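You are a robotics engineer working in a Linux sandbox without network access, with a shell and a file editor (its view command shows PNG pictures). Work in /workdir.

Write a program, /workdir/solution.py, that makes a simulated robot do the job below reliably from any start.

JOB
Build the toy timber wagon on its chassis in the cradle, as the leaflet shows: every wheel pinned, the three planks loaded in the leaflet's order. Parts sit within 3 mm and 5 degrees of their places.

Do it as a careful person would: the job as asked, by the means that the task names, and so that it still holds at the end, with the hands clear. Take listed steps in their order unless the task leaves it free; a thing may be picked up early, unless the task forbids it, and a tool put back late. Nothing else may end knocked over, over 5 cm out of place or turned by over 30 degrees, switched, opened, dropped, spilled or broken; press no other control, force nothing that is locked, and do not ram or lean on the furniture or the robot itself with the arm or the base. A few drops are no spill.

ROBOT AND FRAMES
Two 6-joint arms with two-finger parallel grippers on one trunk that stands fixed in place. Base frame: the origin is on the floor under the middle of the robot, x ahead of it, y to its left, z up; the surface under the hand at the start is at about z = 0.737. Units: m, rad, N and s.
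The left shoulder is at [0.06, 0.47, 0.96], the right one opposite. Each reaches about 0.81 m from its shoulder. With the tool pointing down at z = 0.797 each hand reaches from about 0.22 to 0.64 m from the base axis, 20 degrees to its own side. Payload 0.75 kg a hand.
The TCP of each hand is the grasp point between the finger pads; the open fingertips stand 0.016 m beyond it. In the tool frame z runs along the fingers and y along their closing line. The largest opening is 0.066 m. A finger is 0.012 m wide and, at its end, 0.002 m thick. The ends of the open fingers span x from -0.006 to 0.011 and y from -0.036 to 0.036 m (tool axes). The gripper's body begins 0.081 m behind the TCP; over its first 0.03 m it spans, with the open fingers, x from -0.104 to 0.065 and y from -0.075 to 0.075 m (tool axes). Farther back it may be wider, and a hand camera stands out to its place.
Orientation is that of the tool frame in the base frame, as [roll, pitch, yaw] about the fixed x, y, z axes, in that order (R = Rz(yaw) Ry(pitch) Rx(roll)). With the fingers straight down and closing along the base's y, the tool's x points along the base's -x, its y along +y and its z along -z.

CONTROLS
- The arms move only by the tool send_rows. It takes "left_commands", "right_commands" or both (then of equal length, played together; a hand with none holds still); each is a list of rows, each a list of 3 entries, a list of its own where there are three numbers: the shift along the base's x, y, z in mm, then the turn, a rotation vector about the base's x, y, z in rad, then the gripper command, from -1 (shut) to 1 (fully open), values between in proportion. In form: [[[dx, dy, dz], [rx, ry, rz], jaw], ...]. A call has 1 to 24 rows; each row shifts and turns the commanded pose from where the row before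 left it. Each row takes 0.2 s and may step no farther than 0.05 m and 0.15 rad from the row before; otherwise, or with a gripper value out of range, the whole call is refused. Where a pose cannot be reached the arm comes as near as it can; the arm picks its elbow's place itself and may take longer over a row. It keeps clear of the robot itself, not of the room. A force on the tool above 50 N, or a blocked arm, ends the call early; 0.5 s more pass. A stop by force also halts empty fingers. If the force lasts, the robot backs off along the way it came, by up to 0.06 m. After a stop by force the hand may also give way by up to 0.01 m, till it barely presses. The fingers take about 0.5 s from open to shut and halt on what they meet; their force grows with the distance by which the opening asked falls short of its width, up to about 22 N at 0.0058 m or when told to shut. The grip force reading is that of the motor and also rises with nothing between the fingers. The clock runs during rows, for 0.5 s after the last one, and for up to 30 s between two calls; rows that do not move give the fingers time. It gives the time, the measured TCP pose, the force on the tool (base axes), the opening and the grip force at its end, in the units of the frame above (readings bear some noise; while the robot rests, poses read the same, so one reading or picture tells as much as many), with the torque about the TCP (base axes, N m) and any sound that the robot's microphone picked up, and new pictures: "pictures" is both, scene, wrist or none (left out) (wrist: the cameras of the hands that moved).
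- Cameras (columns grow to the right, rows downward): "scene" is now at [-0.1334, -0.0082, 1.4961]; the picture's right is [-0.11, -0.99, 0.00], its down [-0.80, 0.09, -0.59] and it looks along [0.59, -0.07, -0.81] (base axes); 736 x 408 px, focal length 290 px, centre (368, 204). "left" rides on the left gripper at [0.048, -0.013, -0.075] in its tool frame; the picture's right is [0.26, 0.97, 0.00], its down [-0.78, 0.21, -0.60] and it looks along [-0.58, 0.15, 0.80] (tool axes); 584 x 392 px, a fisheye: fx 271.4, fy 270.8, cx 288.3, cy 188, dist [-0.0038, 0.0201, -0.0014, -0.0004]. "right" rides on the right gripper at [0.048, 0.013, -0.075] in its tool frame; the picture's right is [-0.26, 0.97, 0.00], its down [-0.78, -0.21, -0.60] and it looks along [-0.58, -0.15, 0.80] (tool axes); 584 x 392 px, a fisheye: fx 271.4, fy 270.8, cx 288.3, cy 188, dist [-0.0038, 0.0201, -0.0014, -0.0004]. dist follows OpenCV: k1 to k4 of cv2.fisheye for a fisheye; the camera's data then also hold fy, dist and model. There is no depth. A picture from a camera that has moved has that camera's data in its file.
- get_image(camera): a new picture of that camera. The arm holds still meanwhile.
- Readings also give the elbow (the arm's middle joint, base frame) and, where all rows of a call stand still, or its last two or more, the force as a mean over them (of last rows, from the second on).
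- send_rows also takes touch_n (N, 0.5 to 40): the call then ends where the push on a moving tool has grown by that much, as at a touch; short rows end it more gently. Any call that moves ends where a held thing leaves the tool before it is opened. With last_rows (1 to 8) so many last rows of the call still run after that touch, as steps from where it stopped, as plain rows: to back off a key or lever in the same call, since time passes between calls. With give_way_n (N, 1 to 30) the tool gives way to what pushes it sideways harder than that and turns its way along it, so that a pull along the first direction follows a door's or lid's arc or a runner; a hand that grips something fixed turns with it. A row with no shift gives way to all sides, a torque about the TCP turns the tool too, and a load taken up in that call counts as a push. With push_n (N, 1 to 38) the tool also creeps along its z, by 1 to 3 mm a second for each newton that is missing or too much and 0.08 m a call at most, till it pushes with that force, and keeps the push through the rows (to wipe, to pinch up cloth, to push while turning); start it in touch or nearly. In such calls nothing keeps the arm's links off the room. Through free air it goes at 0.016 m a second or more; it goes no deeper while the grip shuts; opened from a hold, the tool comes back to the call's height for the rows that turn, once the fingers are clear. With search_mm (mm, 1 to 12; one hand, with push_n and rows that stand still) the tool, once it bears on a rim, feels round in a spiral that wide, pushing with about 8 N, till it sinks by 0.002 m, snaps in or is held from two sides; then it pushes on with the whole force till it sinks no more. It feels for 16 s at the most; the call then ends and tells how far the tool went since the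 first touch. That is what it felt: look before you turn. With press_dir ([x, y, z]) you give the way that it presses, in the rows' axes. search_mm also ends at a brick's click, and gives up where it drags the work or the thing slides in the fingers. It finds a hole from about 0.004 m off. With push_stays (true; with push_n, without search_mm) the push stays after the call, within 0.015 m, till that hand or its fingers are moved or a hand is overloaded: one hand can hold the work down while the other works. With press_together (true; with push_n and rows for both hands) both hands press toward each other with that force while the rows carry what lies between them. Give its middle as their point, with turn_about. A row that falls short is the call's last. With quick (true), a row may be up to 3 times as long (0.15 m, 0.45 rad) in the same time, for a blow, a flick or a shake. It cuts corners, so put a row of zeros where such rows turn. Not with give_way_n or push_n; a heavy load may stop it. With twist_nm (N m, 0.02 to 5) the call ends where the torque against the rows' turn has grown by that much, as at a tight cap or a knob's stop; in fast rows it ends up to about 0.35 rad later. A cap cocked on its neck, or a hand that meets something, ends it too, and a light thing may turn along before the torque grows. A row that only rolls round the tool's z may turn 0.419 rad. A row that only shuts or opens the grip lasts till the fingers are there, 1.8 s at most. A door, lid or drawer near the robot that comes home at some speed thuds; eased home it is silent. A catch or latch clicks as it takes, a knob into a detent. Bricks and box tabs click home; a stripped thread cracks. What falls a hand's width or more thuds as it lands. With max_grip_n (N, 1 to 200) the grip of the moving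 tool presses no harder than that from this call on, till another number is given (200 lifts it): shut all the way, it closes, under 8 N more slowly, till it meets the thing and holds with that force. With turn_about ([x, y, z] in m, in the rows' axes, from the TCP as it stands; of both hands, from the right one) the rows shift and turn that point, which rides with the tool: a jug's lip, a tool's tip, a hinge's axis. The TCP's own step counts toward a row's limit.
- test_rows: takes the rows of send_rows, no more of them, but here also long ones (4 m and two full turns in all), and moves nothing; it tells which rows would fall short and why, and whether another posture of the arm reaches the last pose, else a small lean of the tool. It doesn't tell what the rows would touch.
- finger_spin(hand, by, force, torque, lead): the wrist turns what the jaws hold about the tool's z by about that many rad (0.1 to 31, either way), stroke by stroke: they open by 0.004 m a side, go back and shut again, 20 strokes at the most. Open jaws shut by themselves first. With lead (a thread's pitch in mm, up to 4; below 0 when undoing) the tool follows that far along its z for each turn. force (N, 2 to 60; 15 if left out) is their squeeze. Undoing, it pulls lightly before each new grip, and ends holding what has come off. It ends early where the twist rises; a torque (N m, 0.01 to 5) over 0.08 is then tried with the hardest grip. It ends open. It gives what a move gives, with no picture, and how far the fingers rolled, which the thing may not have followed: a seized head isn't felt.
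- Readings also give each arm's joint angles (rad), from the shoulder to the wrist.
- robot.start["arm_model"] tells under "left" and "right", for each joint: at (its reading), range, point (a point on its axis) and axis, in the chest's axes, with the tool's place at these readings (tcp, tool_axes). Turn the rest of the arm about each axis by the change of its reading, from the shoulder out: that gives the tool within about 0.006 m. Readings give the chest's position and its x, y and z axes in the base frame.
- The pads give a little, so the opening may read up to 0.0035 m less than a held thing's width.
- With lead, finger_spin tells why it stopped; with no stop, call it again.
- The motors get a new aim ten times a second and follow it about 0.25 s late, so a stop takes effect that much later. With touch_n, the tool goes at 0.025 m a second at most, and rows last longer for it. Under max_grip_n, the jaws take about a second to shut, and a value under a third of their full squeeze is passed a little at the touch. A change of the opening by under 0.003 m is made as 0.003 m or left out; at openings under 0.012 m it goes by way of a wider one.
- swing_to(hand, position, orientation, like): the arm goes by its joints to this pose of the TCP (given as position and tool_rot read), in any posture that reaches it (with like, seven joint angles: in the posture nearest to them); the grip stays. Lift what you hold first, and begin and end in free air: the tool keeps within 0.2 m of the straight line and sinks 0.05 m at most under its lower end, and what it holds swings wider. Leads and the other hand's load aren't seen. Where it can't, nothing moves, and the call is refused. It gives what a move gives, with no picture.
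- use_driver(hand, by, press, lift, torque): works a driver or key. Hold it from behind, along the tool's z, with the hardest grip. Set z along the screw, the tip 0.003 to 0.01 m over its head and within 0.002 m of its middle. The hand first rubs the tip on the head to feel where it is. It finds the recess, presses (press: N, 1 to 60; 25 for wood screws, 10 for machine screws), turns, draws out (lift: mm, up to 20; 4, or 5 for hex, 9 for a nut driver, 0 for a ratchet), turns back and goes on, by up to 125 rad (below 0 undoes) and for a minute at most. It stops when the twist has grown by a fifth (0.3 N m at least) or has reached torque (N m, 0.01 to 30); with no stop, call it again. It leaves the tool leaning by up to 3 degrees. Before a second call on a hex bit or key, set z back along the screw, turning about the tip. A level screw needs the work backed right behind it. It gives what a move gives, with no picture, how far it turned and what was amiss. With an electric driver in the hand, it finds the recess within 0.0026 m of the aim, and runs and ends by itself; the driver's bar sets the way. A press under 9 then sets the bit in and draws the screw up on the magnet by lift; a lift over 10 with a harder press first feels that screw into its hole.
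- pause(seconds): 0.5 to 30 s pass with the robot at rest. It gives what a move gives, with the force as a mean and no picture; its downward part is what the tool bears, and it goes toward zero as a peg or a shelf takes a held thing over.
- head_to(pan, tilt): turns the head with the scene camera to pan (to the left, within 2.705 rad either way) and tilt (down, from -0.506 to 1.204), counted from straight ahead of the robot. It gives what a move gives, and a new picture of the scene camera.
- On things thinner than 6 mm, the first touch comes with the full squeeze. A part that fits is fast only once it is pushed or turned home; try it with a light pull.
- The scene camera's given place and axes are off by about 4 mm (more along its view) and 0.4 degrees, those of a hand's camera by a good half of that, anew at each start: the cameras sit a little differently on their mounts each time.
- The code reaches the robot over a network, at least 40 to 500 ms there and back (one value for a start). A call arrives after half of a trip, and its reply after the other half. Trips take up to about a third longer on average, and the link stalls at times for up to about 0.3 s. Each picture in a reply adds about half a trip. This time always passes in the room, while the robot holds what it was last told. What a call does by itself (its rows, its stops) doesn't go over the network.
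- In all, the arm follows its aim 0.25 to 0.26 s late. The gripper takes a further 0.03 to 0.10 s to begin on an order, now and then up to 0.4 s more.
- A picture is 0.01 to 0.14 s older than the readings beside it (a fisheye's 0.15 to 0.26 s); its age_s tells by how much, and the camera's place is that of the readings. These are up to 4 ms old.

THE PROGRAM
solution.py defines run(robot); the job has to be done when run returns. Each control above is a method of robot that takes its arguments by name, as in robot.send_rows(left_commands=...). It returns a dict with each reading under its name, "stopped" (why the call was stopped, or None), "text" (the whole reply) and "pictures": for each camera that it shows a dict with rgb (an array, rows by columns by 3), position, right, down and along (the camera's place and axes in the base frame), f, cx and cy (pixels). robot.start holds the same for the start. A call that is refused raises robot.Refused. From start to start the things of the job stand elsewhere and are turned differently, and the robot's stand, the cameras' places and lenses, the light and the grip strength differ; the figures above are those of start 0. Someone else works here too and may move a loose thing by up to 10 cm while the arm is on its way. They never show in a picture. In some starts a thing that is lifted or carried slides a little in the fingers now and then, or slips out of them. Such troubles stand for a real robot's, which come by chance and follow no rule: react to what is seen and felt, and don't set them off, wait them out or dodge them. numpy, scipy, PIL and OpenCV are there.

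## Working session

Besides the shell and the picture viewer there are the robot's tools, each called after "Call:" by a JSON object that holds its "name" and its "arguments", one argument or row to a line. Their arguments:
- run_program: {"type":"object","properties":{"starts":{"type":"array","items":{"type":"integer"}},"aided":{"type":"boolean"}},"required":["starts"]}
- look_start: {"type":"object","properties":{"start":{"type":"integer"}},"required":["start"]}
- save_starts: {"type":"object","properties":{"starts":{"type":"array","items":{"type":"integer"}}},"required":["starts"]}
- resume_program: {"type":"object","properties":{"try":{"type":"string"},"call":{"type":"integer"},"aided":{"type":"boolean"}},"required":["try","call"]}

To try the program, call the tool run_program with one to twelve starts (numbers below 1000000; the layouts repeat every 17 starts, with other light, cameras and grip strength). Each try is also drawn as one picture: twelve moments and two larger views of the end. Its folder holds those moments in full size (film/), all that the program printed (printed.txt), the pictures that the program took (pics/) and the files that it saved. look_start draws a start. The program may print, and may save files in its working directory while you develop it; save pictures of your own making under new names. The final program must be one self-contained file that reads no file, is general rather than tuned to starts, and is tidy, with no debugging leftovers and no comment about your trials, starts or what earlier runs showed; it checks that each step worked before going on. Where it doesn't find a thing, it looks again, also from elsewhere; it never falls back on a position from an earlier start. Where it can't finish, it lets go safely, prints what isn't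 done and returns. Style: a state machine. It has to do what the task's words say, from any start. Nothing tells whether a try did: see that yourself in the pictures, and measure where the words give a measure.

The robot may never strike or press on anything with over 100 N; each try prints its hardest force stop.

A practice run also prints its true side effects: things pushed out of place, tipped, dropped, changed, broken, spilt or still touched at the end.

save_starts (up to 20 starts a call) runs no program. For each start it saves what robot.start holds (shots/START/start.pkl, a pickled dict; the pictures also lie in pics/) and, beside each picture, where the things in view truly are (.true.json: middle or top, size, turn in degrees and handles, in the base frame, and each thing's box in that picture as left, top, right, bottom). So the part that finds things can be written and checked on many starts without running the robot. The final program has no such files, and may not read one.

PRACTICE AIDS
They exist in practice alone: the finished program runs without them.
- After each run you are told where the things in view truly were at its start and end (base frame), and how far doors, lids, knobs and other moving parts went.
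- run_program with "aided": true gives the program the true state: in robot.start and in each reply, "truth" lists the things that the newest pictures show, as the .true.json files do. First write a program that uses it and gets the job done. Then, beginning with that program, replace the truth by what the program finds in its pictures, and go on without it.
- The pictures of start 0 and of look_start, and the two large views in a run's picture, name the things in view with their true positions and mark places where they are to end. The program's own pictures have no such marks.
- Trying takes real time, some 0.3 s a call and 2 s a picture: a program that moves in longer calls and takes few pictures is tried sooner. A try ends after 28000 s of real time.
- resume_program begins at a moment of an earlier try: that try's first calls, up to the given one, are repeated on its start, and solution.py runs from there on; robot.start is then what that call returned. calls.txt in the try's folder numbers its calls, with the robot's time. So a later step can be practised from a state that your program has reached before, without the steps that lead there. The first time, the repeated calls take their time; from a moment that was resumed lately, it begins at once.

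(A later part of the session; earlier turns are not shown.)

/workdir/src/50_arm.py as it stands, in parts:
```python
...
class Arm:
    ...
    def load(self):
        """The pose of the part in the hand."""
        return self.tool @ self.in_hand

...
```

```bash
cd /workdir; cat src/50_arm.py src/45_site.py
```

```text
# ---------------------------------------------------------------- moving an arm

@functools.cache
def hand_skin(side, gap):
    """Points all over the left (1) or right (-1) hand, in the tool frame."""
    return np.vstack([solid.skin((15, 25, 4)) for solid in finger_solids(gap)]
                     + [solid.skin((15, 15, 15)) for solid in palm_solids(gap) + housing_solids(-side)])


class Arm:
    """One arm: where its hand is in the work frame, what it holds, and how it is moved.

    The joints are soft: to move, each has to be led by its sag and by its friction.
    """
    GIVE = 1e-3 / np.array([80, 240, 220, 70, 115, 25])
    WEIGHTS = (3.7, 5.2, 3.1)
    FRICTION, LOAD_FRICTION = np.array([4.9, 2.8, 5.4, 1.9, 1.2, 2.9]) * 1e-3, np.array([0, 0.52, 0.16, 0, 0.2, 0])

    def __init__(self, robot, side, site):
        self.robot, self.side, self.site, self.sign = robot, side, site, 1 if side == "left" else -1
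        self.chain = Chain(robot.start["arm_model"][side], robot.start["chest position"])
        self.offsets, self.fix, self.trim = np.zeros(6), np.zeros(6), np.zeros(3)
        self.jaw = WIDEST
        self.held = self.in_hand = self.watched_at = self.other = None
        self.parked = np.array([0.15 * self.sign, -0.25, 1.85, 0, 1.45, 0])
        self.note(robot.start)
        self.command, self.anchored = self.chain.forward(self.q), False
        self.mount = inv(self.command) @ View(robot.start["pictures"][side]).told

    def note(self, reply):
        self.reply, self.q = reply, self.chain.read(reply, self.side)
        self.gap = reply[self.side + "_finger_gap"] * 1000
        force = reply.get(self.side + "_mean force") or reply[self.side + "_ft_force"]
        self.force = np.array(force) @ self.site.frame[:3, :3]

    @property
    def tool(self):
        return self.tool_at(self.q)

    @property
    def load(self):
        """The pose of the part in the hand."""
        return self.tool @ self.in_hand

    def tool_at(self, q):
        T = inv(self.site.frame) @ self.chain.forward(q + self.offsets)
        T[..., :3, 3], T[..., :3, :3] = T[..., :3, 3] + self.fix[:3], rot(self.fix[3:]) @ T[..., :3, :3]
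        return T

    def seen_at(self, tool):
        """Takes note of where the tool was seen to be. More than the arm can be off means that the board has slid."""
        def error():
            self.fix = np.zeros(6)
            return np.r_[(tool - self.tool)[:3, 3], rotvec(tool[:3, :3] @ self.tool[:3, :3].T)]

        limit = np.array([2, 2, np.inf, np.inf, np.inf, 0.7 * DEG])
        slide = error() - np.clip(error(), -limit, limit)
        self.site.frame = self.site.frame @ inv(pose(slide[:3]) @ about(self.tool[:3, 3], rot(slide[3:])))
        self.fix = error()

    def joints_for(self, tool):
        """The joint readings at which the tool has these poses, and the reach left to spare."""
        T = tool.copy()
        T[..., :3, 3], T[..., :3, :3] = T[..., :3, 3] - self.fix[:3], rot(-self.fix[3:]) @ T[..., :3, :3]
        q, spare = self.chain.inverse(self.site.frame @ T)
        q = q - self.offsets
        return q, np.minimum(spare, self.chain.spare(q))

    def strain(self, tool):
        """How awkward these tool poses are for the arm; endless where it cannot work in them."""
        q, spare = self.joints_for(tool)
        wrist = self.chain.links(q)[2] - self.chain.shoulder
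        room = np.minimum(q - self.chain.low, self.chain.high - q)
        return (2 * ramp(spare, 75, 10) + ramp(q[..., 4], 0.65, 0.28) + ramp(q[..., 4], 1.5, 1.95)
                + ramp(room[..., [3, 5]].min(-1), 0.7, 0.25) + ramp(room[..., 1], 0.15, 0.03)
                + ramp(norm(wrist[..., :2]), 230, 150) + 0.02 * (q[..., 3] ** 2 + q[..., 5] ** 2))

    def burden(self, q):
        """The sag of each joint under the arm's weight, and the lead that overcomes its friction."""
        sag = self.GIVE * sum(weight * self.chain.jacobian(q, link)[2] for link, weight in enumerate(self.WEIGHTS))
        return sag, self.FRICTION + self.LOAD_FRICTION * abs(sag)

    def aim(self, q):
        """The commanded pose that holds the joints at some angles."""
        return self.chain.forward(q + self.burden(q)[0])

    def rows(self, path, pushes):
        """Rows that lead the joints along a path, pressing with a force (N, in the work frame) at each point."""
        sag, friction = self.burden(self.q)
        slack = np.clip((self.chain.inverse(pose(-self.trim) @ self.command)[0] - self.q - sag) / friction, -1, 1)
        commands = []
        for last, q, push in zip([self.q, *path], path, pushes):
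            (sag, friction), slack = self.burden(q), np.clip(slack + (q - last) / 0.0015, -1, 1)
            torque = self.chain.jacobian(q)[:3].T @ self.site.frame[:3, :3] @ push
            commands.append(q + sag + slack * friction + self.GIVE * torque)
        rows = []
        for goal in pose(self.trim) @ self.chain.forward(np.array(commands)):
            twist = rotvec(goal[:3, :3] @ self.command[:3, :3].T)
            count = int(max(norm((goal - self.command)[:3, 3]) / 49, norm(twist) / 0.147)) + 1
            for left in range(count, 0, -1):
                shift, step = np.round((goal - self.command)[:3, 3] / left, 1), np.round(twist / count, 4)
                self.command = pose(self.command[:3, 3] + shift, rot(step) @ self.command[:3, :3])
                rows.append([shift.tolist(), step.tolist(), self.jaw / WIDEST * 2 - 1])
        return rows

    def still(self, count):
        return [[[0, 0, 0], [0, 0, 0], self.jaw / WIDEST * 2 - 1]] * count

    def follow(self, path, free=True, push=ORIGIN):
        """Moves along a joint path and then presses. What a free move misses by is partly made up for in the next."""
        shares = np.linspace(0, 1, int(norm(push) / 3 + 1.9))[1:]
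        pushes = np.outer(np.r_[np.zeros(len(path)), shares], push)
        play({self: self.rows([*path] + [path[-1]] * len(shares), pushes) + self.still(1)})
        miss = (self.chain.forward(path[-1]) - self.chain.forward(self.q))[:3, 3]
        self.anchored &= not free or norm(miss) < 12
        if free and self.anchored and norm(miss) < 8:
            self.trim = np.clip(0.9 * self.trim + 0.35 * miss, -5, 5)

    def straight(self, goals, pace):
        """A joint path that takes the tool straight from goal to goal, by some mm a row."""
        poses, here = [], self.tool
        for goal in goals:
            n = int(max(norm(goal[:3, 3] - here[:3, 3]), 150 * norm(rotvec(inv(here) @ goal))) / pace) + 1
            poses += [blend(here, goal, (i + 1) / n) for i in range(n)]
            here = goal
        path, spare = self.joints_for(np.array(poses))
        if spare.min() < 1 or abs(np.diff(np.vstack([self.q, path]), axis=0)).max() > 0.6:
            raise Setback(f"the {self.side} arm cannot go straight there")
        return path

    def move(self, *goals, pace=8, free=True, push=ORIGIN):
        self.follow(self.straight(goals, pace), free, push)

    def reach(self, goal, tolerance, free=True):
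        """Moves to a pose, and again while it misses by more than the tolerance along the tool's axes."""
        for _ in range(3):
            self.move(goal, pace=5, free=free)
            if (abs((inv(self.tool) @ goal)[:3, 3]) < tolerance).all():
                break

    def raised(self, q, lift):
        """Joints that put the TCP higher. A stretched arm lets the hand lean, so that it never runs out of reach."""
        steps = int(lift / 10) + 1
        for _ in range(steps):
            J = self.chain.jacobian(q) * np.repeat([1, 15 * np.clip(q[2] - 1, 0, 2)], 3)[:, None]
            q = q + np.linalg.solve(J.T @ J + 100 * np.eye(6), J[2] * lift / steps)
        return q

    def flyover(self, way):
        """The least lift that takes the hand and its load over everything along a joint path, or else the best."""
        points = hand_skin(self.sign, round(max(self.gap, self.jaw)))
        if self.held:
            points = np.vstack([points, apply(self.in_hand, self.held.kind.hull)])
        relief, room = Relief(self.site.scene(), 4, (16,)), {}
        for lift in range(0, 240, 15):
            path = np.array([self.raised(q, lift) for q in way])
            room[lift] = relief.above(apply(self.tool_at(path), points)).min()
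            if room[lift] > 10:
                break
        return max(room, key=room.get)

    def travel(self, goal, alone=True):
        """Goes to a tool pose by the joints, over everything that is in the way. The other arm makes room first."""
        if alone:
            self.other.rest()
        self.fix = np.zeros(6)
        target = self.joints_for(goal)[0]
        steps = norm((target - self.q) * (17, 15, 11, 8, 9, 8)) * (1.3 if self.held else 1)
        way = self.q + np.outer(ease(int(steps) + 3), target - self.q)
        lift = self.flyover(way)
        heights, over = np.linspace(0, lift, lift // 25 + 2)[:-1], [self.raised(q, lift) for q in way]
        self.follow([self.raised(self.q, height) for height in heights[1:]] + over)
        if not self.anchored:
            self.command = self.aim(self.q)
            self.swing(self.aim(over[-1]))
        if lift:
            self.follow([self.raised(target, height) for height in heights[::-1]])

    def grip(self, opening, **options):
        self.jaw = float(np.clip(opening, 0, WIDEST))
        play({self: self.still(4)}, **options)

    def rest(self):
        """Takes the arm out of the way."""
        if abs(self.q - self.parked).max() > 0.15:
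            self.travel(self.tool_at(self.parked), alone=False)

    def swing(self, goal):
        """Goes to a pose in the base frame. This makes the commanded pose known, which the rows only add to."""
        like = np.insert(self.chain.inverse(goal)[0] * self.chain.signs, 2, 0)
        with contextlib.suppress(self.robot.Refused):
            self.note(self.robot.swing_to(hand=self.side, position=(goal[:3, 3] / 1000).tolist(), like=like.tolist(),
                                          orientation=Rotation.from_matrix(goal[:3, :3]).as_euler("xyz").tolist()))
            self.command, self.anchored = goal, True

    def picture(self):
        view = View(self.robot.get_image(camera=self.side)["pictures"][self.side])
        view.pose = self.tool @ self.mount
        view.riders = [Body("hand", finger_solids(self.gap, grow=0.3) + palm_solids(self.gap), inv(self.mount))]
        if self.held:
            view.riders.append(self.held.moved(inv(self.mount) @ self.in_hand))
        return view


def ease(count):
    return (1 - np.cos(np.linspace(0, np.pi, count))) / 2


def play(rows, **options):
    """Sends rows to one arm or to both."""
    count = max(map(len, rows.values()))
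    rows = {arm: own + arm.still(count - len(own)) for arm, own in rows.items()}
    for part in np.array_split(np.arange(count), -(-count // 24)):
        commands = {arm.side + "_commands": [own[i] for i in part] for arm, own in rows.items()}
        reply = next(iter(rows)).robot.send_rows(**commands, **options)
        for arm in rows:
            arm.note(reply)
            if reply["stopped"]:
                arm.command = arm.aim(arm.q)
                arm.anchored = arm.other.anchored = False
        if reply["stopped"]:
            raise (Setback if "left the tool" in reply["stopped"] else Blocked)(reply["stopped"])


# ---------------------------------------------------------------- what is known of the workplace

class Setback(Exception):
    """A step did not work out."""


class Blocked(Setback):
    """An arm was held up by something."""


class Site:
    """The jig's place in the base frame, and everything on and around it in the work frame."""

    def __init__(self, frame, scale):
        self.set_up(frame, scale)

    def set_up(self, frame, scale):
        self.frame, self.first_frame, self.scale = frame, frame, scale
        self.jig, self.chassis = Body("jig", jig_solids(scale), pose()), Body("chassis", chassis_solids(scale), pose())
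        self.seats, self.parts = kit(scale)

    def room(self):
        base = inv(self.frame)
        return [Body("room", room_solids(self.scale), base @ self.first_frame), Body("stand", stand_solids(), base)]

    def known(self, *but):
        return [b for b in [self.jig, self.chassis] + self.parts if b.pose is not None and b not in but]

    def scene(self, *but):
        return self.known(*but) + self.room()

    def wagon(self):
        return [self.chassis] + [seat.part for seat in self.seats if seat.part]

    def loose(self, kind=None):
        return [part for part in self.parts if part.pose is not None and not part.seat and kind in (None, part.kind)]

    def lost(self, kind=None):
        return [part for part in self.parts if part.pose is None and kind in (None, part.kind)]

    def empty(self, kind=None):
        return [seat for seat in self.seats if not seat.part and kind in (None, seat.kind)]

    def covering(self, seat):
        return [other.part for other in self.seats if other.part and other.covers(seat)]

    def home(self, seat):
        return self.chassis.pose @ seat.place

    def offset(self, seat, place):
        """How far the nose of a part at some place is beside a seat's axis, and how far it still has to go."""
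        kind, home = seat.kind, self.home(seat)
        noses = np.array([(k * 0.5 * kind.half[0] * (not kind.round), 0, -kind.half[2]) for k in (1, -1)])
        moves = apply(inv(home) @ kind.aligned(place, home), noses) - noses
        return norm(moves[:, :2]).max(), moves[:, 2].mean()

    def entered(self, seat, place, play=6):
        aside, height = self.offset(seat, place)
        return aside < play and -4 < height < seat.depth - seat.chamfer - 1.2

    def begun(self, part):
        return any(self.entered(seat, part.pose) for seat in self.empty(part.kind))

    def inward(self, part):
        """The direction away from the board's edge, if a round part lies on the very edge. Else it has no length."""
        edges = [(sign * (part.pose[:3, 3] @ axis - edge * self.scale), sign * axis)
                 for axis, span in ((X, BOARD_X), (Y, BOARD_Y)) for sign, edge in zip((1, -1), span)]
        inside, direction = min(edges, key=first)
        return direction * (part.kind.round and inside < 8 and not part.on_bench())

    def under_wagon(self, part):
        low = part.hull[:, 2].max() < 32 and not self.begun(part)
        return low and Relief(self.wagon(), 2, (2,)).above(part.hull).min() < 0


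class Relief:
    """A height map of the workplace, which tells how near points come to the bodies in it."""
    CORNER, SPAN = np.array([-520, -660]), np.array([860, 1320])

    def __init__(self, bodies, cell=1, radii=(0, 1, 2, 3, 5, 8, 12, 17)):
        self.cell, self.size = cell, self.SPAN // cell
        height = np.full(self.size, -100, np.float32)
        for body in bodies:
            for solid in body.solids:
                eye = apply(body.pose, solid.centre) + 1e5 * Z
                start = apply(inv(body.pose), eye)
                rim = self.cells(apply(body.pose, np.vstack([points for points, _ in solid.outline(start, 3)])))
                (i0, j0), (i1, j1) = rim.min(0), rim.max(0) + 1
                for strip in (slice(i, min(i + 32, i1)) for i in range(i0, i1, 32)):
                    grid = np.moveaxis(np.mgrid[strip, j0:j1, 0:1], 0, -1).reshape(-1, 3) * cell + (*self.CORNER, 0)
                    rays = unit(grid - eye)
                    top = eye[2] + rays[:, 2] * solid.hit(start, rays @ body.pose[:3, :3])[0]
                    height[strip, j0:j1] = np.maximum(height[strip, j0:j1], top.reshape(-1, j1 - j0))
        self.layers = np.zeros((*self.size, len(radii)), np.float16)
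        for layer, more in enumerate(np.diff((0,) + radii) // cell):
            height = cv2.dilate(height, cv2.getStructuringElement(cv2.MORPH_ELLIPSE, (2 * more + 1,) * 2))
            self.layers[..., layer] = height
        self.beside = np.float32(np.add(radii, (0,) + radii[:-1]) / 2)

    def cells(self, points):
        return np.clip(np.rint((points[..., :2] - self.CORNER) / self.cell).astype(int), 0, self.size - 1)

    def above(self, points):
        """How high the points lie over everything within each of the radii."""
        cells = self.cells(points)
        return points[..., 2:].astype(np.float32) - self.layers[cells[..., 0], cells[..., 1]]

    def clearance(self, points):
        return np.sqrt((np.maximum(self.above(points), 0) ** 2 + self.beside ** 2).min(-1))
```

```bash
cd /workdir; cat src/25_kit.py; cat ed.py; cat ev.sh; ls data/logs runs
```

```text
# ---------------------------------------------------------------- the parts and their seats
# A part's origin is the middle of its thickest piece, and it goes into its seat along its own -z.

class Grip:
    """A way to hold a part. The cost says how ill it suits fitting the part; an endless one is for carrying."""

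    def __init__(self, tip, approach, closing, width, cost=np.inf, risk=0):
        R = np.array([np.cross(closing, approach), closing, approach]).T
        self.pose, self.width, self.cost, self.risk = pose(np.array(tip, float) - R @ FINGERTIP, R), width, cost, risk
        self.closed = self

    def askew(self, pivot, degrees, width):
        """The hand comes turned about the part's x direction, and the part turns to its pads as they close."""
        grip = copy.copy(self)
        grip.pose, grip.width = about(pivot, rot(X * degrees * DEG)) @ self.pose, width
        grip.risk += 1 + abs(degrees) / 25
        return grip

    def varied(self):
        """Nearly the same grip, which may fit where this one just does not."""
        grip, shift = copy.copy(self), pose(RNG.uniform(-1.5, 1.5, 3) * (1, 1, 0.5) - Z)
        grip.pose = self.pose @ shift @ about(FINGERTIP, rot(RNG.uniform(-8, 8, 3) * (0.4, 1, 1) * DEG))
        grip.risk += 1
        return grip


def slanted(degrees):
    return np.array([np.sin(degrees * DEG), 0, -np.cos(degrees * DEG)])


def rod_grip(height, radius, degrees, way, cost=np.inf, risk=0):
    """Fingers across a rod at an angle to it, their far corner level with its far side."""
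    c = np.cos(degrees * DEG)
    tip = (max(max(radius, 3.8) - 0.3 - 5 * abs(c), 0), 0, height - 6 * c)
    return Grip(tip, slanted(degrees), way * Y, 2 * radius, cost, risk)


def pinches(height, radius, risk):
    """Grips for getting a rod out of a tight place."""
    grips = [rod_grip(height, radius, a, way, risk=risk) for a in (75, 90, 105) for way in (1, -1)]
    return grips + [grip.askew(height * Z, a, grip.width + abs(a) / 3.3)
                    for grip in grips for a in (25, -25, 45, -45, 65, -65)]


def all_round(step):
    return [turn(Z, a) for a in range(0, 360, step)]


def either_end(turns):
    return turns + [turn(X, 180) @ T for T in turns]


def resting(height, axis=X, degrees=0):
    return pose((0, 0, height)) @ turn(axis, degrees)


class Kind:
    """A sort of part: its shape, the turns that leave it the same, its grips and the ways it can lie.

    It may be put down in the first few of those ways, or into one of its berths in the jig.
    """

    def __init__(self, name, solids, half, turns, grips, rests, few=1):
        self.stands, self.berths = rests[:few], []
        self.name, self.solids, self.half, self.grips, self.rests = name, solids, np.array(half), grips, rests
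        self.turns, self.paint, self.round = np.array(turns), solids[0].paint, len(turns) > 4
        self.hull = np.vstack([points for solid in solids for points, _ in solid.outline(1e3 * X, 8)])

    def aligned(self, place, like):
        """Of the poses that look the same as one, the nearest to another."""
        places = place @ self.turns
        return places[(places[:, :3, :3] * like[:3, :3]).sum((1, 2)).argmax()]

    def apart(self, place, other):
        return norm(apply(self.aligned(place, other), self.hull) - apply(other, self.hull)).max()


def wheel_kind(name, paint, r, s):
    profile = [(-14, 12), (-7, 12), (-7, r - 1.5), (-5.5, r), (5.5, r), (7, r - 1.5), (7, 12), (14, 12)]
    grips = [Grip((0.62 * r * s, 0, 0), -X, Z, 14 * s, 0)]
    grips += [Grip((0, 0, 8 * s + 5 * np.sin(a * DEG)), slanted(a), way * Y, 24 * s, 2.5)
              for a in (20, 40, 55) for way in (1, -1)]
    return Kind(name, lathe(paint, ORIGIN, Z, profile, s), np.array([r, r, 14]) * s, either_end(all_round(8)),
                grips, [resting(14 * s), resting(r * s, X, 90), resting(17 * s, X, 19)])


def pin_kind(s):
    profile = [(-28.2, 1.1), (-25.5, 2.45), (-8.3, 2.45), (-8.3, 5.45), (7.3, 5.45), (8.3, 4.45)]
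    grips = [rod_grip(1.5, 5.45 * s, a, -1, ((a - 55) / 25) ** 2) for a in (15, 30, 45, 50, 55, 60)]
    grips += [rod_grip(1.5, 5.45 * s, a, 1, 0.3 + (a / 60) ** 2) for a in (0, 15, 30, 45, 55, 62, 70)]
    grips += [rod_grip(0, 5.45 * s, a, way) for a in (120, 135, 150, 180) for way in (1, -1)]
    lengthwise = [Grip((4.5 * s, y, -10 * s), X, way * Z, 36.5 * s, risk=1 + abs(y) / 3)
                  for y in (0, 3, -3) for way in (1, -1)]
    grips += lengthwise + [grip.askew(-10 * s * Z, a, 37.5 * s) for grip in lengthwise for a in (16, -16)]
    grips += pinches(0, 5.45 * s, 0) + pinches(-15 * s, 2.45 * s, 1) + pinches(-21 * s, 2.45 * s, 1)
    return Kind("linchpin", lathe("pin", ORIGIN, Z, profile, s), np.array([5.45, 5.45, 28.2]) * s, all_round(10),
                grips, [resting(5.45 * s, Y, 90), resting(8.3 * s, Y, 180), resting(28.2 * s)])


def stake_kind(s):
    profile = [(-32, 3.5), (-30.5, 5), (30.5, 5), (32, 3.5)]
    grips = [rod_grip((20 - a / 5) * s, 5 * s, a, 1, ((a - 20) / 60) ** 2) for a in (0, 15, 30, 45, 55, 65, 75)]
    grips += [rod_grip(8 * s, 5 * s, a, -1, 0.2) for a in (45, 55, 65, 75)]
    grips += pinches(0, 5 * s, 0) + pinches(20 * s, 5 * s, 0.5)
    return Kind("stake", lathe("stake", ORIGIN, Z, profile, s), np.array([5, 5, 32]) * s,
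                either_end(all_round(12)), grips, [resting(5 * s, Y, 90), resting(32 * s)])


def bolster_kind(s):
    solids = box("wood", (-40, 40), (-11, 11), (-10, 10), s)
    for side in (1, -1):
        solids += hole((side * STAKE_HOLE, 0, 10), Z, 5.1, s) + hole((side * 12, 0, -10), -Z, 4.2, s)
    grips = [Grip((x + a / 10, 0, a / 20 - 5), slanted(a), way * Y, 22 * s, (a / 80) ** 2 + (x / 40) ** 2)
             for a in (0, 15, 30, 40, 50, 60, 68) for x in (0, -12, -24) for way in (1, -1)]
    for roll, width in ((0, 22), (90, 20), (180, 22), (270, 20)):
        R = turn(X, roll)[:3, :3]
        grips += [Grip(R @ (-16, 0, -3), R @ slanted(a), R @ Y * way, width * s)
                  for a in (15, 30, 45, 60) for way in (1, -1)]
        grips += [Grip(R @ (7 - 40 * s, 0, -2), R @ slanted(a), R @ Y * way, width * s, risk=1)
                  for a in (-25, 0, 20, 40) for way in (1, -1)]
        grips += [Grip(R @ (0, 0, -2), -R @ Z, R @ Y * way, width * s).askew(ORIGIN, a, 27.5 * s)
                  for a in (20, -20) for way in (1, -1)]
    rests = [resting(10 * s), resting(40 * s, Y, 90), resting(11 * s, X, 90), resting(10 * s, X, 180)]
    return Kind("bolster", solids, np.array([40, 11, 10]) * s, all_round(180), grips, rests, 2)


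def plank_kind(paint, s):
    grips = [Grip((x + a / 10, 0, a / 14 - 4.5), slanted(a), way * Y, 44 * s, (a / 70) ** 2 + (x / 40) ** 2)
             for a in (0, 15, 30, 40, 50, 60) for x in (0, -15, -30) for way in (1, -1)]
    return Kind(paint + " plank", box(paint, (-95, 95), (-22, 22), (-6, 6), s), np.array([95, 22, 6]) * s,
                either_end(all_round(180)), grips, [resting(6 * s)])


class Part(Body):
    """One part of the kit. Its pose is None while it is lost or in a hand."""

    def __init__(self, kind, place=None):
        super().__init__(kind.name, kind.solids, place)
        self.kind, self.seat = kind, None
        self.last_seen, self.searches, self.fumbles, self.tried_grips = ORIGIN, 0, 0, []

    @property
    def hull(self):
        return apply(self.pose, self.kind.hull)

    def on_bench(self):
        return self.hull[:, 2].min() < -4

    def sit(self, seat):
        self.seat, seat.part = seat, self

    def unseat(self):
        if self.seat:
            self.seat.part = self.seat = None

    def lose(self, place):
        self.unseat()
        self.pose, self.last_seen, self.searches = None, place[:3, 3], 0


class Seat:
    """Where a part belongs on the chassis, how far it slides to there, and how much of that is a chamfer."""

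    def __init__(self, name, kind, place, depth, chamfer):
        self.name, self.kind, self.place, self.depth, self.chamfer, self.part = name, kind, place, depth, chamfer, None

    def covers(self, other):
        """Whether the part in this seat bars the way into another one."""
        beyond = apply(inv(other.place) @ self.place, self.kind.hull)
        beyond = beyond[beyond[:, 2] > other.kind.half[2] + 1]
        return (abs(beyond[:, :2]) < other.kind.half[:2] + 0.5).all(1).any()


def kit(s):
    """The seats in the leaflet's order, and the parts. Those with a stand in the jig are first looked for there."""
    def at(x, y, z, axis=X, degrees=0):
        return pose(np.array([x, y, z]) * s) @ turn(axis, degrees)

    pin, bolster, stake = pin_kind(s), bolster_kind(s), stake_kind(s)
    wheels = wheel_kind("small wheel", "yellow", 30, s), wheel_kind("large wheel", "red", 37.8, s)
    planks = [plank_kind(paint, s) for paint in ("dark", "pale", "reddish")]
    ends, sides = list(zip(("front", "rear"), AXLES)), (("right", -1), ("left", 1))
    seats = [Seat(f"{end} {side} wheel", kind, at(x, k * (SHOULDER + 14.5), z, X, -90 * k), 46.5 * s, 4.5)
             for (end, (x, z)), kind in zip(ends, wheels) for side, k in sides]
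    seats += [Seat(f"{end} {side} linchpin", pin, at(x, k * PIN_HOLE, z + 15.3), 20 * s, 2.5)
              for side, k in sides for end, (x, z) in ends[::-1]]
    seats += [Seat(f"{end} bolster", bolster, at(x, 0, DECK + 10, Z, 90), 12 * s, 3.5) for end, (x, _) in ends[::-1]]
    seats += [Seat(f"{end} {side} stake", stake, at(x, k * STAKE_HOLE, DECK + 37), 15 * s, 2)
              for end, (x, _) in ends[::-1] for side, k in sides[::-1]]
    seats += [Seat(kind.name, kind, at(30, 0, DECK + 26 + 12 * i), (49 - 12 * i) * s, 2)
              for i, kind in enumerate(planks)]
    for kind, x in zip(wheels, (-100, 0)):
        kind.berths = [at(x, k * 205, kind.half[0] / s, X, 90) for k in (1, -1)]
    for kind in planks:
        kind.berths = [at(-50, 290, 14), at(-50, 368.5, 14), at(107, 270, 14, Z, 90)]
    stake.berths = [at(x, STAKE_RACK, 41) for x in RACK_X]
    parts = [Part(kind, kind.berths[i]) for i, kind in enumerate(planks)]
    parts += [Part(kind, berth) for kind in wheels for berth in kind.berths] + [Part(bolster) for _ in range(2)]
    return seats, parts + [Part(stake, berth) for berth in stake.berths] + [Part(pin) for _ in range(4)]
def edit(f,*pairs):
    f='/workdir/src/'+f+'.py' if '/' not in f else f; s=open(f).read()
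    for a,b in pairs:
        assert s.count(a)==1,(f,a,s.count(a)); s=s.replace(a,b)
    open(f,'w').write(s)
def cut(f,a,b,new):
    f='/workdir/src/'+f+'.py' if '/' not in f else f; s=open(f).read(); i=s.index(a); j=s.index(b,i) if b else len(s); open(f,'w').write(s[:i]+new+s[j:])
#!/bin/bash
# ev.sh dir [from to]: compact events
d=$1; [ -d $d ] || d=/workdir/runs/$1; [ -d $d ] || d=/tmp/fake/$1
awk -v a=${2:-0} -v b=${3:-99999} '$1>=a && $1<=b' $d/dev.txt | grep -E 'SETBACK|!!|-> |== (search|lay_down|look_around|inspect|close|draw_near)|Error' | sed -E 's/toolz.*//; s/cpu .*//; s/\{.*//; s/\.[0-9]*//g; s/  */ /g; s/\[ /[/g; s/ \]/]/g; s/## SETBACK/##/; s/ risk 0//; s/ open.*//; s/linchpin/pin/g; s/ cost / c/; s/ grip / g/; s/ right/ R/g; s/ left/ L/g' | cut -c1-${W:-110}
data/logs:
013_start14
013_start15
013_start6
014_start0
014_start1
014_start13
014_start14
014_start2
014_start5
014_start8
015_start10
015_start16
015_start18
015_start21
015_start22
015_start25
015_start26
015_start28
015_start3
015_start30
015_start31
015_start7
017_start16
017_start18
017_start22
017_start28
017_start30
017_start34
017_start36
017_start40
017_start46
017_start49
018_start51
018_start52
018_start53
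018_start54
018_start55
018_start56
018_start57
018_start58
019_start110
019_start111
019_start112
019_start113
019_start114
019_start115
019_start116
019_start117
019_start118
019_start119
026_start111
026_start112
026_start43
026_start60
026_start77
027_start120
027_start121
027_start122
027_start123
027_start124
027_start125
027_start126
027_start128
027_start129
027_start145
028_start130
028_start131
028_start132
028_start133
028_start134
028_start135
028_start136
028_start137
028_start144
028_start162
032_start145
032_start162
032_start1709
032_start1726
032_start1743
032_start1785
032_start1786
032_start1803
032_start1837
032_start1853

runs:
026_start111
026_start112
026_start43
026_start60
026_start77
027_start120
027_start121
027_start122
027_start123
027_start124
027_start125
027_start126
027_start128
027_start129
027_start145
028_start130
028_start131
028_start132
028_start133
028_start134
028_start135
028_start136
028_start137
028_start144
028_start162
029_start162
032_start145
032_start162
032_start1709
032_start1726
032_start1743
032_start1785
032_start1786
032_start1803
032_start1837
032_start1853
```

```bash
cd /workdir; for s in 120 125 126; do echo "=== $s"; awk '/-> dark plank/{f=1} f' data/logs/027_start$s/dev.txt | awk '/== press/{p=1} /== choose/{p=0} p||/TRUE.*(plank|bolster|stake)/||/-> .*plank/' | cut -c1-150 | grep -v '^[0-9]* == \(press\|release\|check\)' ; done
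```

```text
=== 120
544    dark plank [-48.1 279.4  13.4] -> dark plank left cost 1.01 grip 9 risk 0 open 55 toolz [-2.6 -0.  -9.7]
563          mv 9 miss [ 0.3 -0.6  0.5] trim [0.  0.4 0.8] F [ 0.2 -0.1  1. ]
564    watch 0.90/438 0.55/63 0.98/113 0.98/113 fix [-0.5  0.8 -0.5] inhand [ 1.1  0.1 -0.6 -0.3  0.7 -0.3] gap 41.5 F [ 0.2 -0.1  1. ]
564       off [ 1.1 -0.7  3.5 -0.3 -1.   0.3] depth 47.2 0.86/249
565          mv 1 miss [ 0.1  0.  -0.9] trim [0.  0.4 0.8] F [-1.8  1.1 -0.6]
566    watch 0.87/436 0.97/111 0.96/110 0.96/110 fix [-0.2  1.1 -0.7] inhand [ 1.1  0.1 -0.6 -0.3  0.7 -0.3] gap 41.5 F [-1.8  1.1 -0.6]
566       off [0.2 0.6 1.5 0.3 0.2 0.4] depth 47.2 0.87/258
568          mv 8 miss [-0.1  0.8  0.5] trim [0.  0.4 0.8] F [-0.2  0.1 -1.6]
569    seat dark plank 1 0.90/108 1.4 [ 1.4  0.  -0.1 -0.1  0.   0.3] True true-seen [ 1.5 -3.9 -0.4] tilt 0
574    pale plank [-48.1 354.7  13.5] -> pale plank left cost 0.62 grip 13 risk 0 open 55 toolz [-5.   0.  -8.7]
592          mv 6 miss [ 0.1 -0.8  0. ] trim [0.  0.6 1.6] F [-0.1 -0.3  0.4]
593    watch 0.89/559 1.00/123 1.00/124 1.00/123 fix [-1.4  1.  -0.6] inhand [-0.9  0.1 -0.3 -0.1 -0.1  0.1] gap 41.5 F [-0.1 -0.3  0.4]
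593       off [ 0.5 -0.2  2.9 -0.3  0.5  0.1] depth 35.6 0.90/507
595          mv 8 miss [-0.9  1.1  2.1] trim [0.  0.6 1.6] F [-0.   0.7 -1.3]
596    seat pale plank 1 0.99/134 1.1 [ 1.1 -0.1  0.1  0.  -0.   0.2] True true-seen [ 3.  -3.8 -0.2] tilt 0
601    reddish plank [103.1 260.   13.6] -> reddish plank left cost 1.16 grip 13 risk 0 open 55 toolz [-0.  -5.  -8.7]
621          mv 4 miss [-0.9  0.2 -1.4] trim [0.  0.3 0.9] F [-1.1  0.1  0.2]
622          mv 1 miss [ 0.1  0.5 -1.2] trim [0.  0.3 0.9] F [-0.2  0.9 -1.3]
623    watch 0.88/513 0.63/82 0.97/128 0.98/129 fix [-1.2  0.8 -0.7] inhand [-0.9  0.1  5.2  0.1  0.9 -0.4] gap 41.4 F [-0.2  0.9 -1.3]
623       off [ 2.4  0.6  0.3 -0.4 -0.7  0.2] depth 24.1 0.88/494
624          mv 1 miss [-0.2  1.5 -2.1] trim [0.  0.3 0.9] F [-2.9  1.8  0.1]
625          mv 1 miss [-0.2  1.5 -2.1] trim [0.  0.3 0.9] F [-1.9  2.3 -1. ]
626          mv 1 miss [-0.2  1.4 -2. ] trim [0.  0.3 0.9] F [-2.1  2.5 -0.1]
627    watch 0.90/527 0.99/128 0.99/127 0.99/127 fix [-1.1  0.8 -0.7] inhand [-0.9  0.1  5.2  0.1  0.9 -0.4] gap 41.4 F [-2.1  2.5 -0.1]
627       off [-0.4  1.5  0.4  0.   0.1  0.3] depth 24.1 0.89/476
628          mv 1 miss [ 0.1  0.5 -0.8] trim [0.  0.3 0.9] F [-2.6  2.5 -1.5]
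629    watch 0.89/527 0.98/126 0.99/127 0.99/127 fix [-0.8  0.9 -0.6] inhand [-0.9  0.1  5.2  0.1  0.9 -0.4] gap 41.4 F [-2.6  2.5 -1.5]
629       off [ 0.3  0.6  1.9 -0.2 -0.   0.2] depth 24.1 0.90/487
631          mv 8 miss [-0.5  1.1  0.1] trim [0.  0.3 0.9] F [ 0.6  0.7 -1.9]
632    seat reddish plank 1 1.00/142 2.3 [ 2.1  0.6 -0.2 -0.  -0.2  0.5] True 
634          mv 34 miss [0.6 1.2 2.1] trim [-0.3 -0.1  0.1] F [2.8 0.4 1.5]
636          mv 24 miss [ 0.9  0.4 -2. ] trim [-0.3 -0.  -0.1] F [-0.4 -3.8 -0.5]
637    look_at [ 30.5 -29.4 111.5] 0.92/922
637    seat reddish plank 1 0.96/179 0.8 [ 0.7  0.1  0.6 -0.2 -0.4  0.1] True 
658    TRUE rear bolster [-0.2 -0.2  0.4] 0
658    TRUE front bolster [ 0.3 -0.1  0.4] 0
658    TRUE rear left stake [ 0.5 -0.   0.4] 0
658    TRUE rear right stake [ 0.  -0.3  0.4] 0
658    TRUE front left stake [-0.9 -0.3  0.4] 0
658    TRUE front right stake [ 0.5 -0.1  0.4] 0
658    TRUE dark plank [ 1.1 -0.5 -0. ] 0
658    TRUE pale plank [ 1.1 -0.5 -0.6] 0
=== 125
566    dark plank [-48.6 279.7  13.4] -> dark plank left cost 0.74 grip 9 risk 0 open 55 toolz [-2.6 -0.  -9.7]
585          mv 8 miss [ 0.2 -0.4  0.3] trim [-0.2 -0.3  1.3] F [0.5 0.7 0.5]
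586    watch 0.90/438 0.97/113 0.99/112 0.99/112 fix [ 0.3 -0.9 -0.2] inhand [-0.  -0.   0.3  0.1  0.  -0. ] gap 41.4 F [0.5 0.7 0.5]
586       off [-0.4 -0.8  3.   0.2 -0.1 -0.1] depth 47.2 0.81/232
588          mv 8 miss [ 0.1 -1.5  1.7] trim [-0.2 -0.3  1.3] F [ 0.7 -1.1 -0.9]
589    seat dark plank 1 0.95/115 0.8 [-0.2 -0.7 -0.3  0.1 -0.1  0.1] True true-seen [ 5.   1.4 -0.1] tilt 0
594    pale plank [-48.2 355.2  13.5] -> pale plank left cost 0.58 grip 13 risk 0 open 55 toolz [-5.   0.  -8.7]
612          mv 5 miss [-0.5 -0.2 -1.9] trim [-0.4 -0.3  0.7] F [ 0.1 -0.6  0.3]
613          mv 1 miss [ 0.1 -0.3 -0.9] trim [-0.4 -0.3  0.7] F [-1.8  4.2 -1.2]
614    watch 0.89/539 0.99/128 0.99/127 0.99/127 fix [-0.7 -1.4 -0.2] inhand [ 0.3  0.1  0.6  0.2 -0.2  0. ] gap 41.4 F [-1.8  4.2 -1.2]
614       off [ 0.5 -0.4  1.6  0.1  0.2 -0.2] depth 35.7 0.85/454
616          mv 8 miss [-0.2 -0.3  0.7] trim [-0.4 -0.3  0.7] F [ 0.  -0.7 -1.1]
617    seat pale plank 1 0.98/133 0.9 [ 0.6 -0.4 -0.3  0.2 -0.4 -0.3] True true-seen [6.6 1.9 0.3] tilt 0
622    reddish plank [103.3 260.5  13.5] -> reddish plank left cost 0.62 grip 13 risk 0 open 55 toolz [ 0.   5.  -8.7]
641          mv 3 miss [-0.1  2.5 -1.5] trim [0.5 0.4 0.9] F [-0.2  2.  -1.4]
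642          mv 1 miss [ 0.1  1.1 -1.2] trim [0.5 0.4 0.9] F [-1.6  3.3  0.1]
643          mv 1 miss [ 1.1  0.4 -1.2] trim [0.5 0.4 0.9] F [-1.4  4.   0.1]
644    watch 0.89/527 1.00/83 1.00/83 1.00/83 fix [-1.3 -1.2 -0.1] inhand [-0.3  0.1  1.9  0.1  0.1 -0.2] gap 41.4 F [-1.4  4.   0.1]
644       off [ 1.   0.6  1.4 -0.   0.2 -0.1] depth 24.1 0.89/484
646          mv 8 miss [-1.3 -0.7  0.8] trim [0.5 0.4 0.9] F [-0.1 -0.5 -1.2]
647    seat reddish plank 1 0.99/142 1.7 [ 1.4  0.9 -0.3  0.1 -0.3 -0.2] True 
671    TRUE rear bolster [-0.6  0.4  0.4] 0
671    TRUE front bolster [-0.1 -0.3  0.4] 0
671    TRUE rear left stake [-1.   0.1  0.3] 0
671    TRUE rear right stake [0.9 0.6 0.3] 0
671    TRUE front left stake [0.5 0.2 0.3] 1
671    TRUE front right stake [-0.6  0.1  0.3] 0
671    TRUE dark plank [-0.4 -0.5 -0.1] 0
671    TRUE pale plank [ 1.7  0.3 -0.6] 0
676    reddish plank [ 31.2   0.9 111.9] -> reddish plank left cost 0.70 grip 12 risk 0 open 55 toolz [ 5.   0.  -8.7]
687          mv 1 miss [-0.8 -0.3 -1.5] trim [-0.2  0.1 -0.7] F [ 1.3 -2.5 -0.2]
688          mv 1 miss [-1.  -0.5 -1.1] trim [-0.2  0.1 -0.7] F [ 0.  -0.7 -0.8]
689          mv 1 miss [-0.7 -0.9 -0.9] trim [-0.2  0.1 -0.7] F [ 1.9 -3.4  0. ]
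690    watch 0.90/338 0.95/124 0.98/130 0.98/130 fix [ 0.  -0.3  0.1] inhand [-2.  -0.  -0.3 -0.  -0.  -0. ] gap 41.7 F [ 1.9 -3.4  0. ]
690       off [-1.1 -1.3  2.1  0.4 -0.1  0.1] depth 24.1 0.92/267
691          mv 1 miss [-2.3  0.5 -2.2] trim [-0.2  0.1 -0.7] F [ 2.2 -4.8 -0.8]
692          mv 1 miss [-2.2  0.7 -1.3] trim [-0.2  0.1 -0.7] F [-0.5  1.1  0.5]
693          mv 1 miss [-1.2 -0.7  0.5] trim [-0.2  0.1 -0.7] F [-2.   3.5 -0.9]
694    watch 0.91/343 0.96/126 0.96/127 0.96/128 fix [-0.2 -0.3  0.4] inhand [-2.   0.  -0.3 -0.  -0.  -0. ] gap 41.7 F [-2.   3.5 -0.9]
694       off [-1.3 -0.7  3.3  0.2 -0.2 -0.1] depth 24.1 0.92/265
695          mv 1 miss [-1.8 -0.2 -2.2] trim [-0.2  0.1 -0.7] F [-2.6  2.8 -1. ]
696          mv 1 miss [-0.5  0.7 -1.1] trim [-0.2  0.1 -0.7] F [-0.3  0.7 -3. ]
697    watch 0.92/337 0.93/121 0.99/131 1.00/131 fix [-0.2 -0.2  0.4] inhand [-2.   0.  -0.3 -0.  -0.  -0. ] gap 41.7 F [-0.3  0.7 -3. ]
697       off [-0.6  0.9  1.4  0.5  0.2  0.1] depth 24.1 0.91/259
699          mv 8 miss [ 0.5  0.9 -1.5] trim [-0.2  0.1 -0.7] F [ 0.5  0.4 -1.2]
700    seat reddish plank 1 0.98/124 1.1 [-0.5  0.9  0.4  0.2  0.1 -0. ] True 
717    TRUE rear bolster [-0.6  0.4  0.4] 0
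717    TRUE front bolster [-0.1 -0.3  0.4] 0
717    TRUE rear left stake [-1.   0.1  0.3] 0
717    TRUE rear right stake [0.9 0.6 0.3] 0
717    TRUE front left stake [0.5 0.2 0.3] 0
717    TRUE front right stake [-0.6  0.1  0.3] 0
717    TRUE dark plank [-0.4 -0.5 -0.1] 0
717    TRUE pale plank [-1.2  1.6 -0.6] 0
=== 126
515    dark plank [-48.6 281.7  13.5] -> dark plank left cost 0.79 grip 7 risk 0 open 56 toolz [-2.6 -0.  -9.7]
534          mv 8 miss [-0.9  0.8 -1.3] trim [-0.6  0.2  0.3] F [0.2 0.3 1. ]
535    watch 0.87/473 0.98/65 0.98/67 0.95/65 fix [-1.7  0.8  0.1] inhand [-1.1 -0.  -1.5  0.2 -0.4 -0.2] gap 41.8 F [0.2 0.3 1. ]
535       off [-1.2  0.3  1.1  0.3  0.3 -0.1] depth 47.6 0.86/361
537          mv 8 miss [ 0.8 -0.9  0.1] trim [-0.6  0.2  0.3] F [ 0.3 -0.2 -0.2]
538    seat dark plank 1 0.97/125 1.5 [-1.4  0.5 -0.1 -0.  -0.  -0.1] True true-seen [ 8.  -4.1 -1.2] tilt 0
548    pale plank [-48.5 357.6  13.5] -> pale plank left cost 0.59 grip 13 risk 0 open 56 toolz [-5.  -0.  -8.7]
565          mv 6 miss [ 0.7  1.2 -1.6] trim [-0.3 -0.5  0.4] F [0.5 0.9 0.9]
566          mv 1 miss [ 0.1  0.  -0.2] trim [-0.3 -0.5  0.4] F [ 3.  -3.8 -1.2]
567    watch 0.85/497 0.99/126 0.99/126 0.99/126 fix [-1.3 -0.2 -0.3] inhand [ 1.2  0.   1.1 -0.  -0.1  0.1] gap 41.8 F [ 3.  -3.8 -1.2]
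567       off [ 0.9 -0.2  2.7 -0.2  0.5 -0. ] depth 35.9 0.84/451
569          mv 8 miss [ 0.1 -0.5  0.3] trim [-0.3 -0.5  0.4] F [ 0.4 -0.9 -1.5]
570    seat pale plank 1 0.99/135 1.0 [ 1.  -0.3 -0.7  0.1 -0.1  0. ] True true-seen [ 8.1 -3.6 -1.3] tilt 0
575    reddish plank [104.1 262.4  13.7] -> reddish plank left cost 0.65 grip 13 risk 0 open 56 toolz [ 0.  -5.  -8.7]
596          mv 4 miss [ 1.3 -0.2  2.5] trim [ 1.3 -0.2  2.7] F [0.6 0.1 0.6]
597          mv 1 miss [ 1.4 -0.5  1.3] trim [ 1.3 -0.2  2.7] F [ 2.4 -2.8 -1.5]
598          mv 1 miss [ 1.4 -0.5  1.1] trim [ 1.3 -0.2  2.7] F [ 1.9 -3.4 -0.5]
599    watch 0.81/433 0.98/128 0.99/80 0.96/78 fix [-1.2 -0.1 -0.1] inhand [ 0.  -0.   0.   0.  -0.3 -0.2] gap 41.8 F [ 1.9 -3.4 -0.5]
599       off [ 1.7 -0.3  3.9 -0.1  0.3  0.1] depth 24.3 0.82/438
600          mv 1 miss [ 1.9 -0.3  1.5] trim [ 1.3 -0.2  2.7] F [ 1.1 -2.7 -2.2]
601          mv 1 miss [ 1.9 -0.3  1.5] trim [ 1.3 -0.2  2.7] F [ 1.7 -2.6 -1.1]
602          mv 1 miss [ 1.9 -0.3  1.5] trim [ 1.3 -0.2  2.7] F [ 1.9 -2.8 -1.4]
603    watch 0.81/437 0.93/122 0.96/78 0.95/78 fix [-1.2 -0.1 -0.1] inhand [ 0.  -0.   0.   0.  -0.3 -0.2] gap 41.8 F [ 1.9 -2.8 -1.4]
603       off [ 1.7 -0.3  3.9 -0.1  0.2  0.1] depth 24.3 0.84/449
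604          mv 1 miss [1.5 0.2 1.1] trim [ 1.3 -0.2  2.7] F [ 2.9 -4.1 -1.8]
605          mv 1 miss [1.5 0.2 1.1] trim [ 1.3 -0.2  2.7] F [ 2.3 -3.9 -1.3]
606          mv 1 miss [1.5 0.2 1.1] trim [ 1.3 -0.2  2.7] F [ 2.2 -3.4 -1.3]
607    watch 0.81/441 0.93/122 0.99/81 0.99/82 fix [-1.3 -0.2 -0.1] inhand [ 0.  -0.   0.   0.  -0.3 -0.2] gap 41.8 F [ 2.2 -3.4 -1.3]
607       off [ 1.6  0.2  3.7 -0.1  0.3  0.1] depth 24.3 0.82/445
608          mv 1 miss [1.6 0.2 1.2] trim [ 1.3 -0.2  2.7] F [ 1.8 -2.8 -0.1]
609          mv 1 miss [1.6 0.2 1.2] trim [ 1.3 -0.2  2.7] F [ 1.8 -3.2 -1. ]
610          mv 1 miss [1.6 0.2 1.2] trim [ 1.3 -0.2  2.7] F [ 2.1 -3.3 -1.1]
611    watch 0.81/439 0.95/120 0.99/80 0.99/80 fix [-1.3 -0.2 -0.1] inhand [ 0.  -0.   0.   0.  -0.3 -0.2] gap 41.8 F [ 2.1 -3.3 -1.1]
611       off [ 1.6  0.2  3.7 -0.1  0.3  0. ] depth 24.3 0.82/443
612          mv 1 miss [1.6 0.3 1.3] trim [ 1.3 -0.2  2.7] F [ 2.  -3.3 -2.3]
613          mv 1 miss [1.6 0.3 1.3] trim [ 1.3 -0.2  2.7] F [ 1.5 -2.9 -1.3]
614          mv 1 miss [1.6 0.3 1.3] trim [ 1.3 -0.2  2.7] F [ 1.9 -2.8 -1.3]
615    watch 0.82/449 0.99/104 0.99/80 0.99/80 fix [-1.2 -0.2 -0. ] inhand [ 0.  -0.   0.   0.  -0.3 -0.2] gap 41.8 F [ 1.9 -2.8 -1.3]
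615       off [ 1.5  0.2  3.7 -0.1  0.3  0.1] depth 24.3 0.81/439
617          mv 8 miss [ 0.5 -1.7  2.5] trim [ 1.3 -0.2  2.7] F [-0.2  0.3 -1.8]
618    seat reddish plank 1 0.99/145 1.8 [ 1.7  0.6 -1.1 -0.  -0.2  0.1] True 
631    TRUE rear bolster [ 0.4  0.  -0.1] 0
631    TRUE front bolster [-0.  -0.  -0.1] 0
631    TRUE rear left stake [ 0.7  0.4 -0.3] 0
631    TRUE rear right stake [-0.9 -0.3 -0.3] 0
631    TRUE front left stake [-0.7  0.4 -0.3] 0
631    TRUE front right stake [ 0.7  0.5 -0.3] 0
631    TRUE dark plank [-1.8  0.7  0.3] 0
631    TRUE pale plank [ 1.2  0.4 -0.3] 0
```

```bash
cd /workdir; python3 - <<'E'
import pickle
L=pickle.load(open('data/logs/027_start125/log.pkl','rb'))
names=set()
for l in L:
    for t in l['truth'] or []: names.add(t['name'])
print(names)
print([t for t in L[-8]['truth'] if 'plank' in t['name']][:3])
E
ls data/logs/028_start144; cat data/logs/028_start144/printed.txt | head -20
```

```text
{'dark toy plank', 'linchpin', 'small wheel', 'wagon stake', 'large wheel', 'wagon bolster', 'pale toy plank', 'wagon jig board', 'reddish toy plank'}
[{'name': 'dark toy plank', 'centre': [0.468, 0.039, 0.841], 'size': [0.042, 0.183, 0.012], 'yaw': 95.0, 'tilt': 0, 'foot_top_z': [0.835, 0.847]}, {'name': 'pale toy plank', 'centre': [0.467, 0.041, 0.852], 'size': [0.042, 0.183, 0.012], 'yaw': 96.0, 'tilt': 0, 'foot_top_z': [0.847, 0.858]}]
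calls.txt
film
film.png
pics
printed.txt
solution.py
The wagon is built.
```

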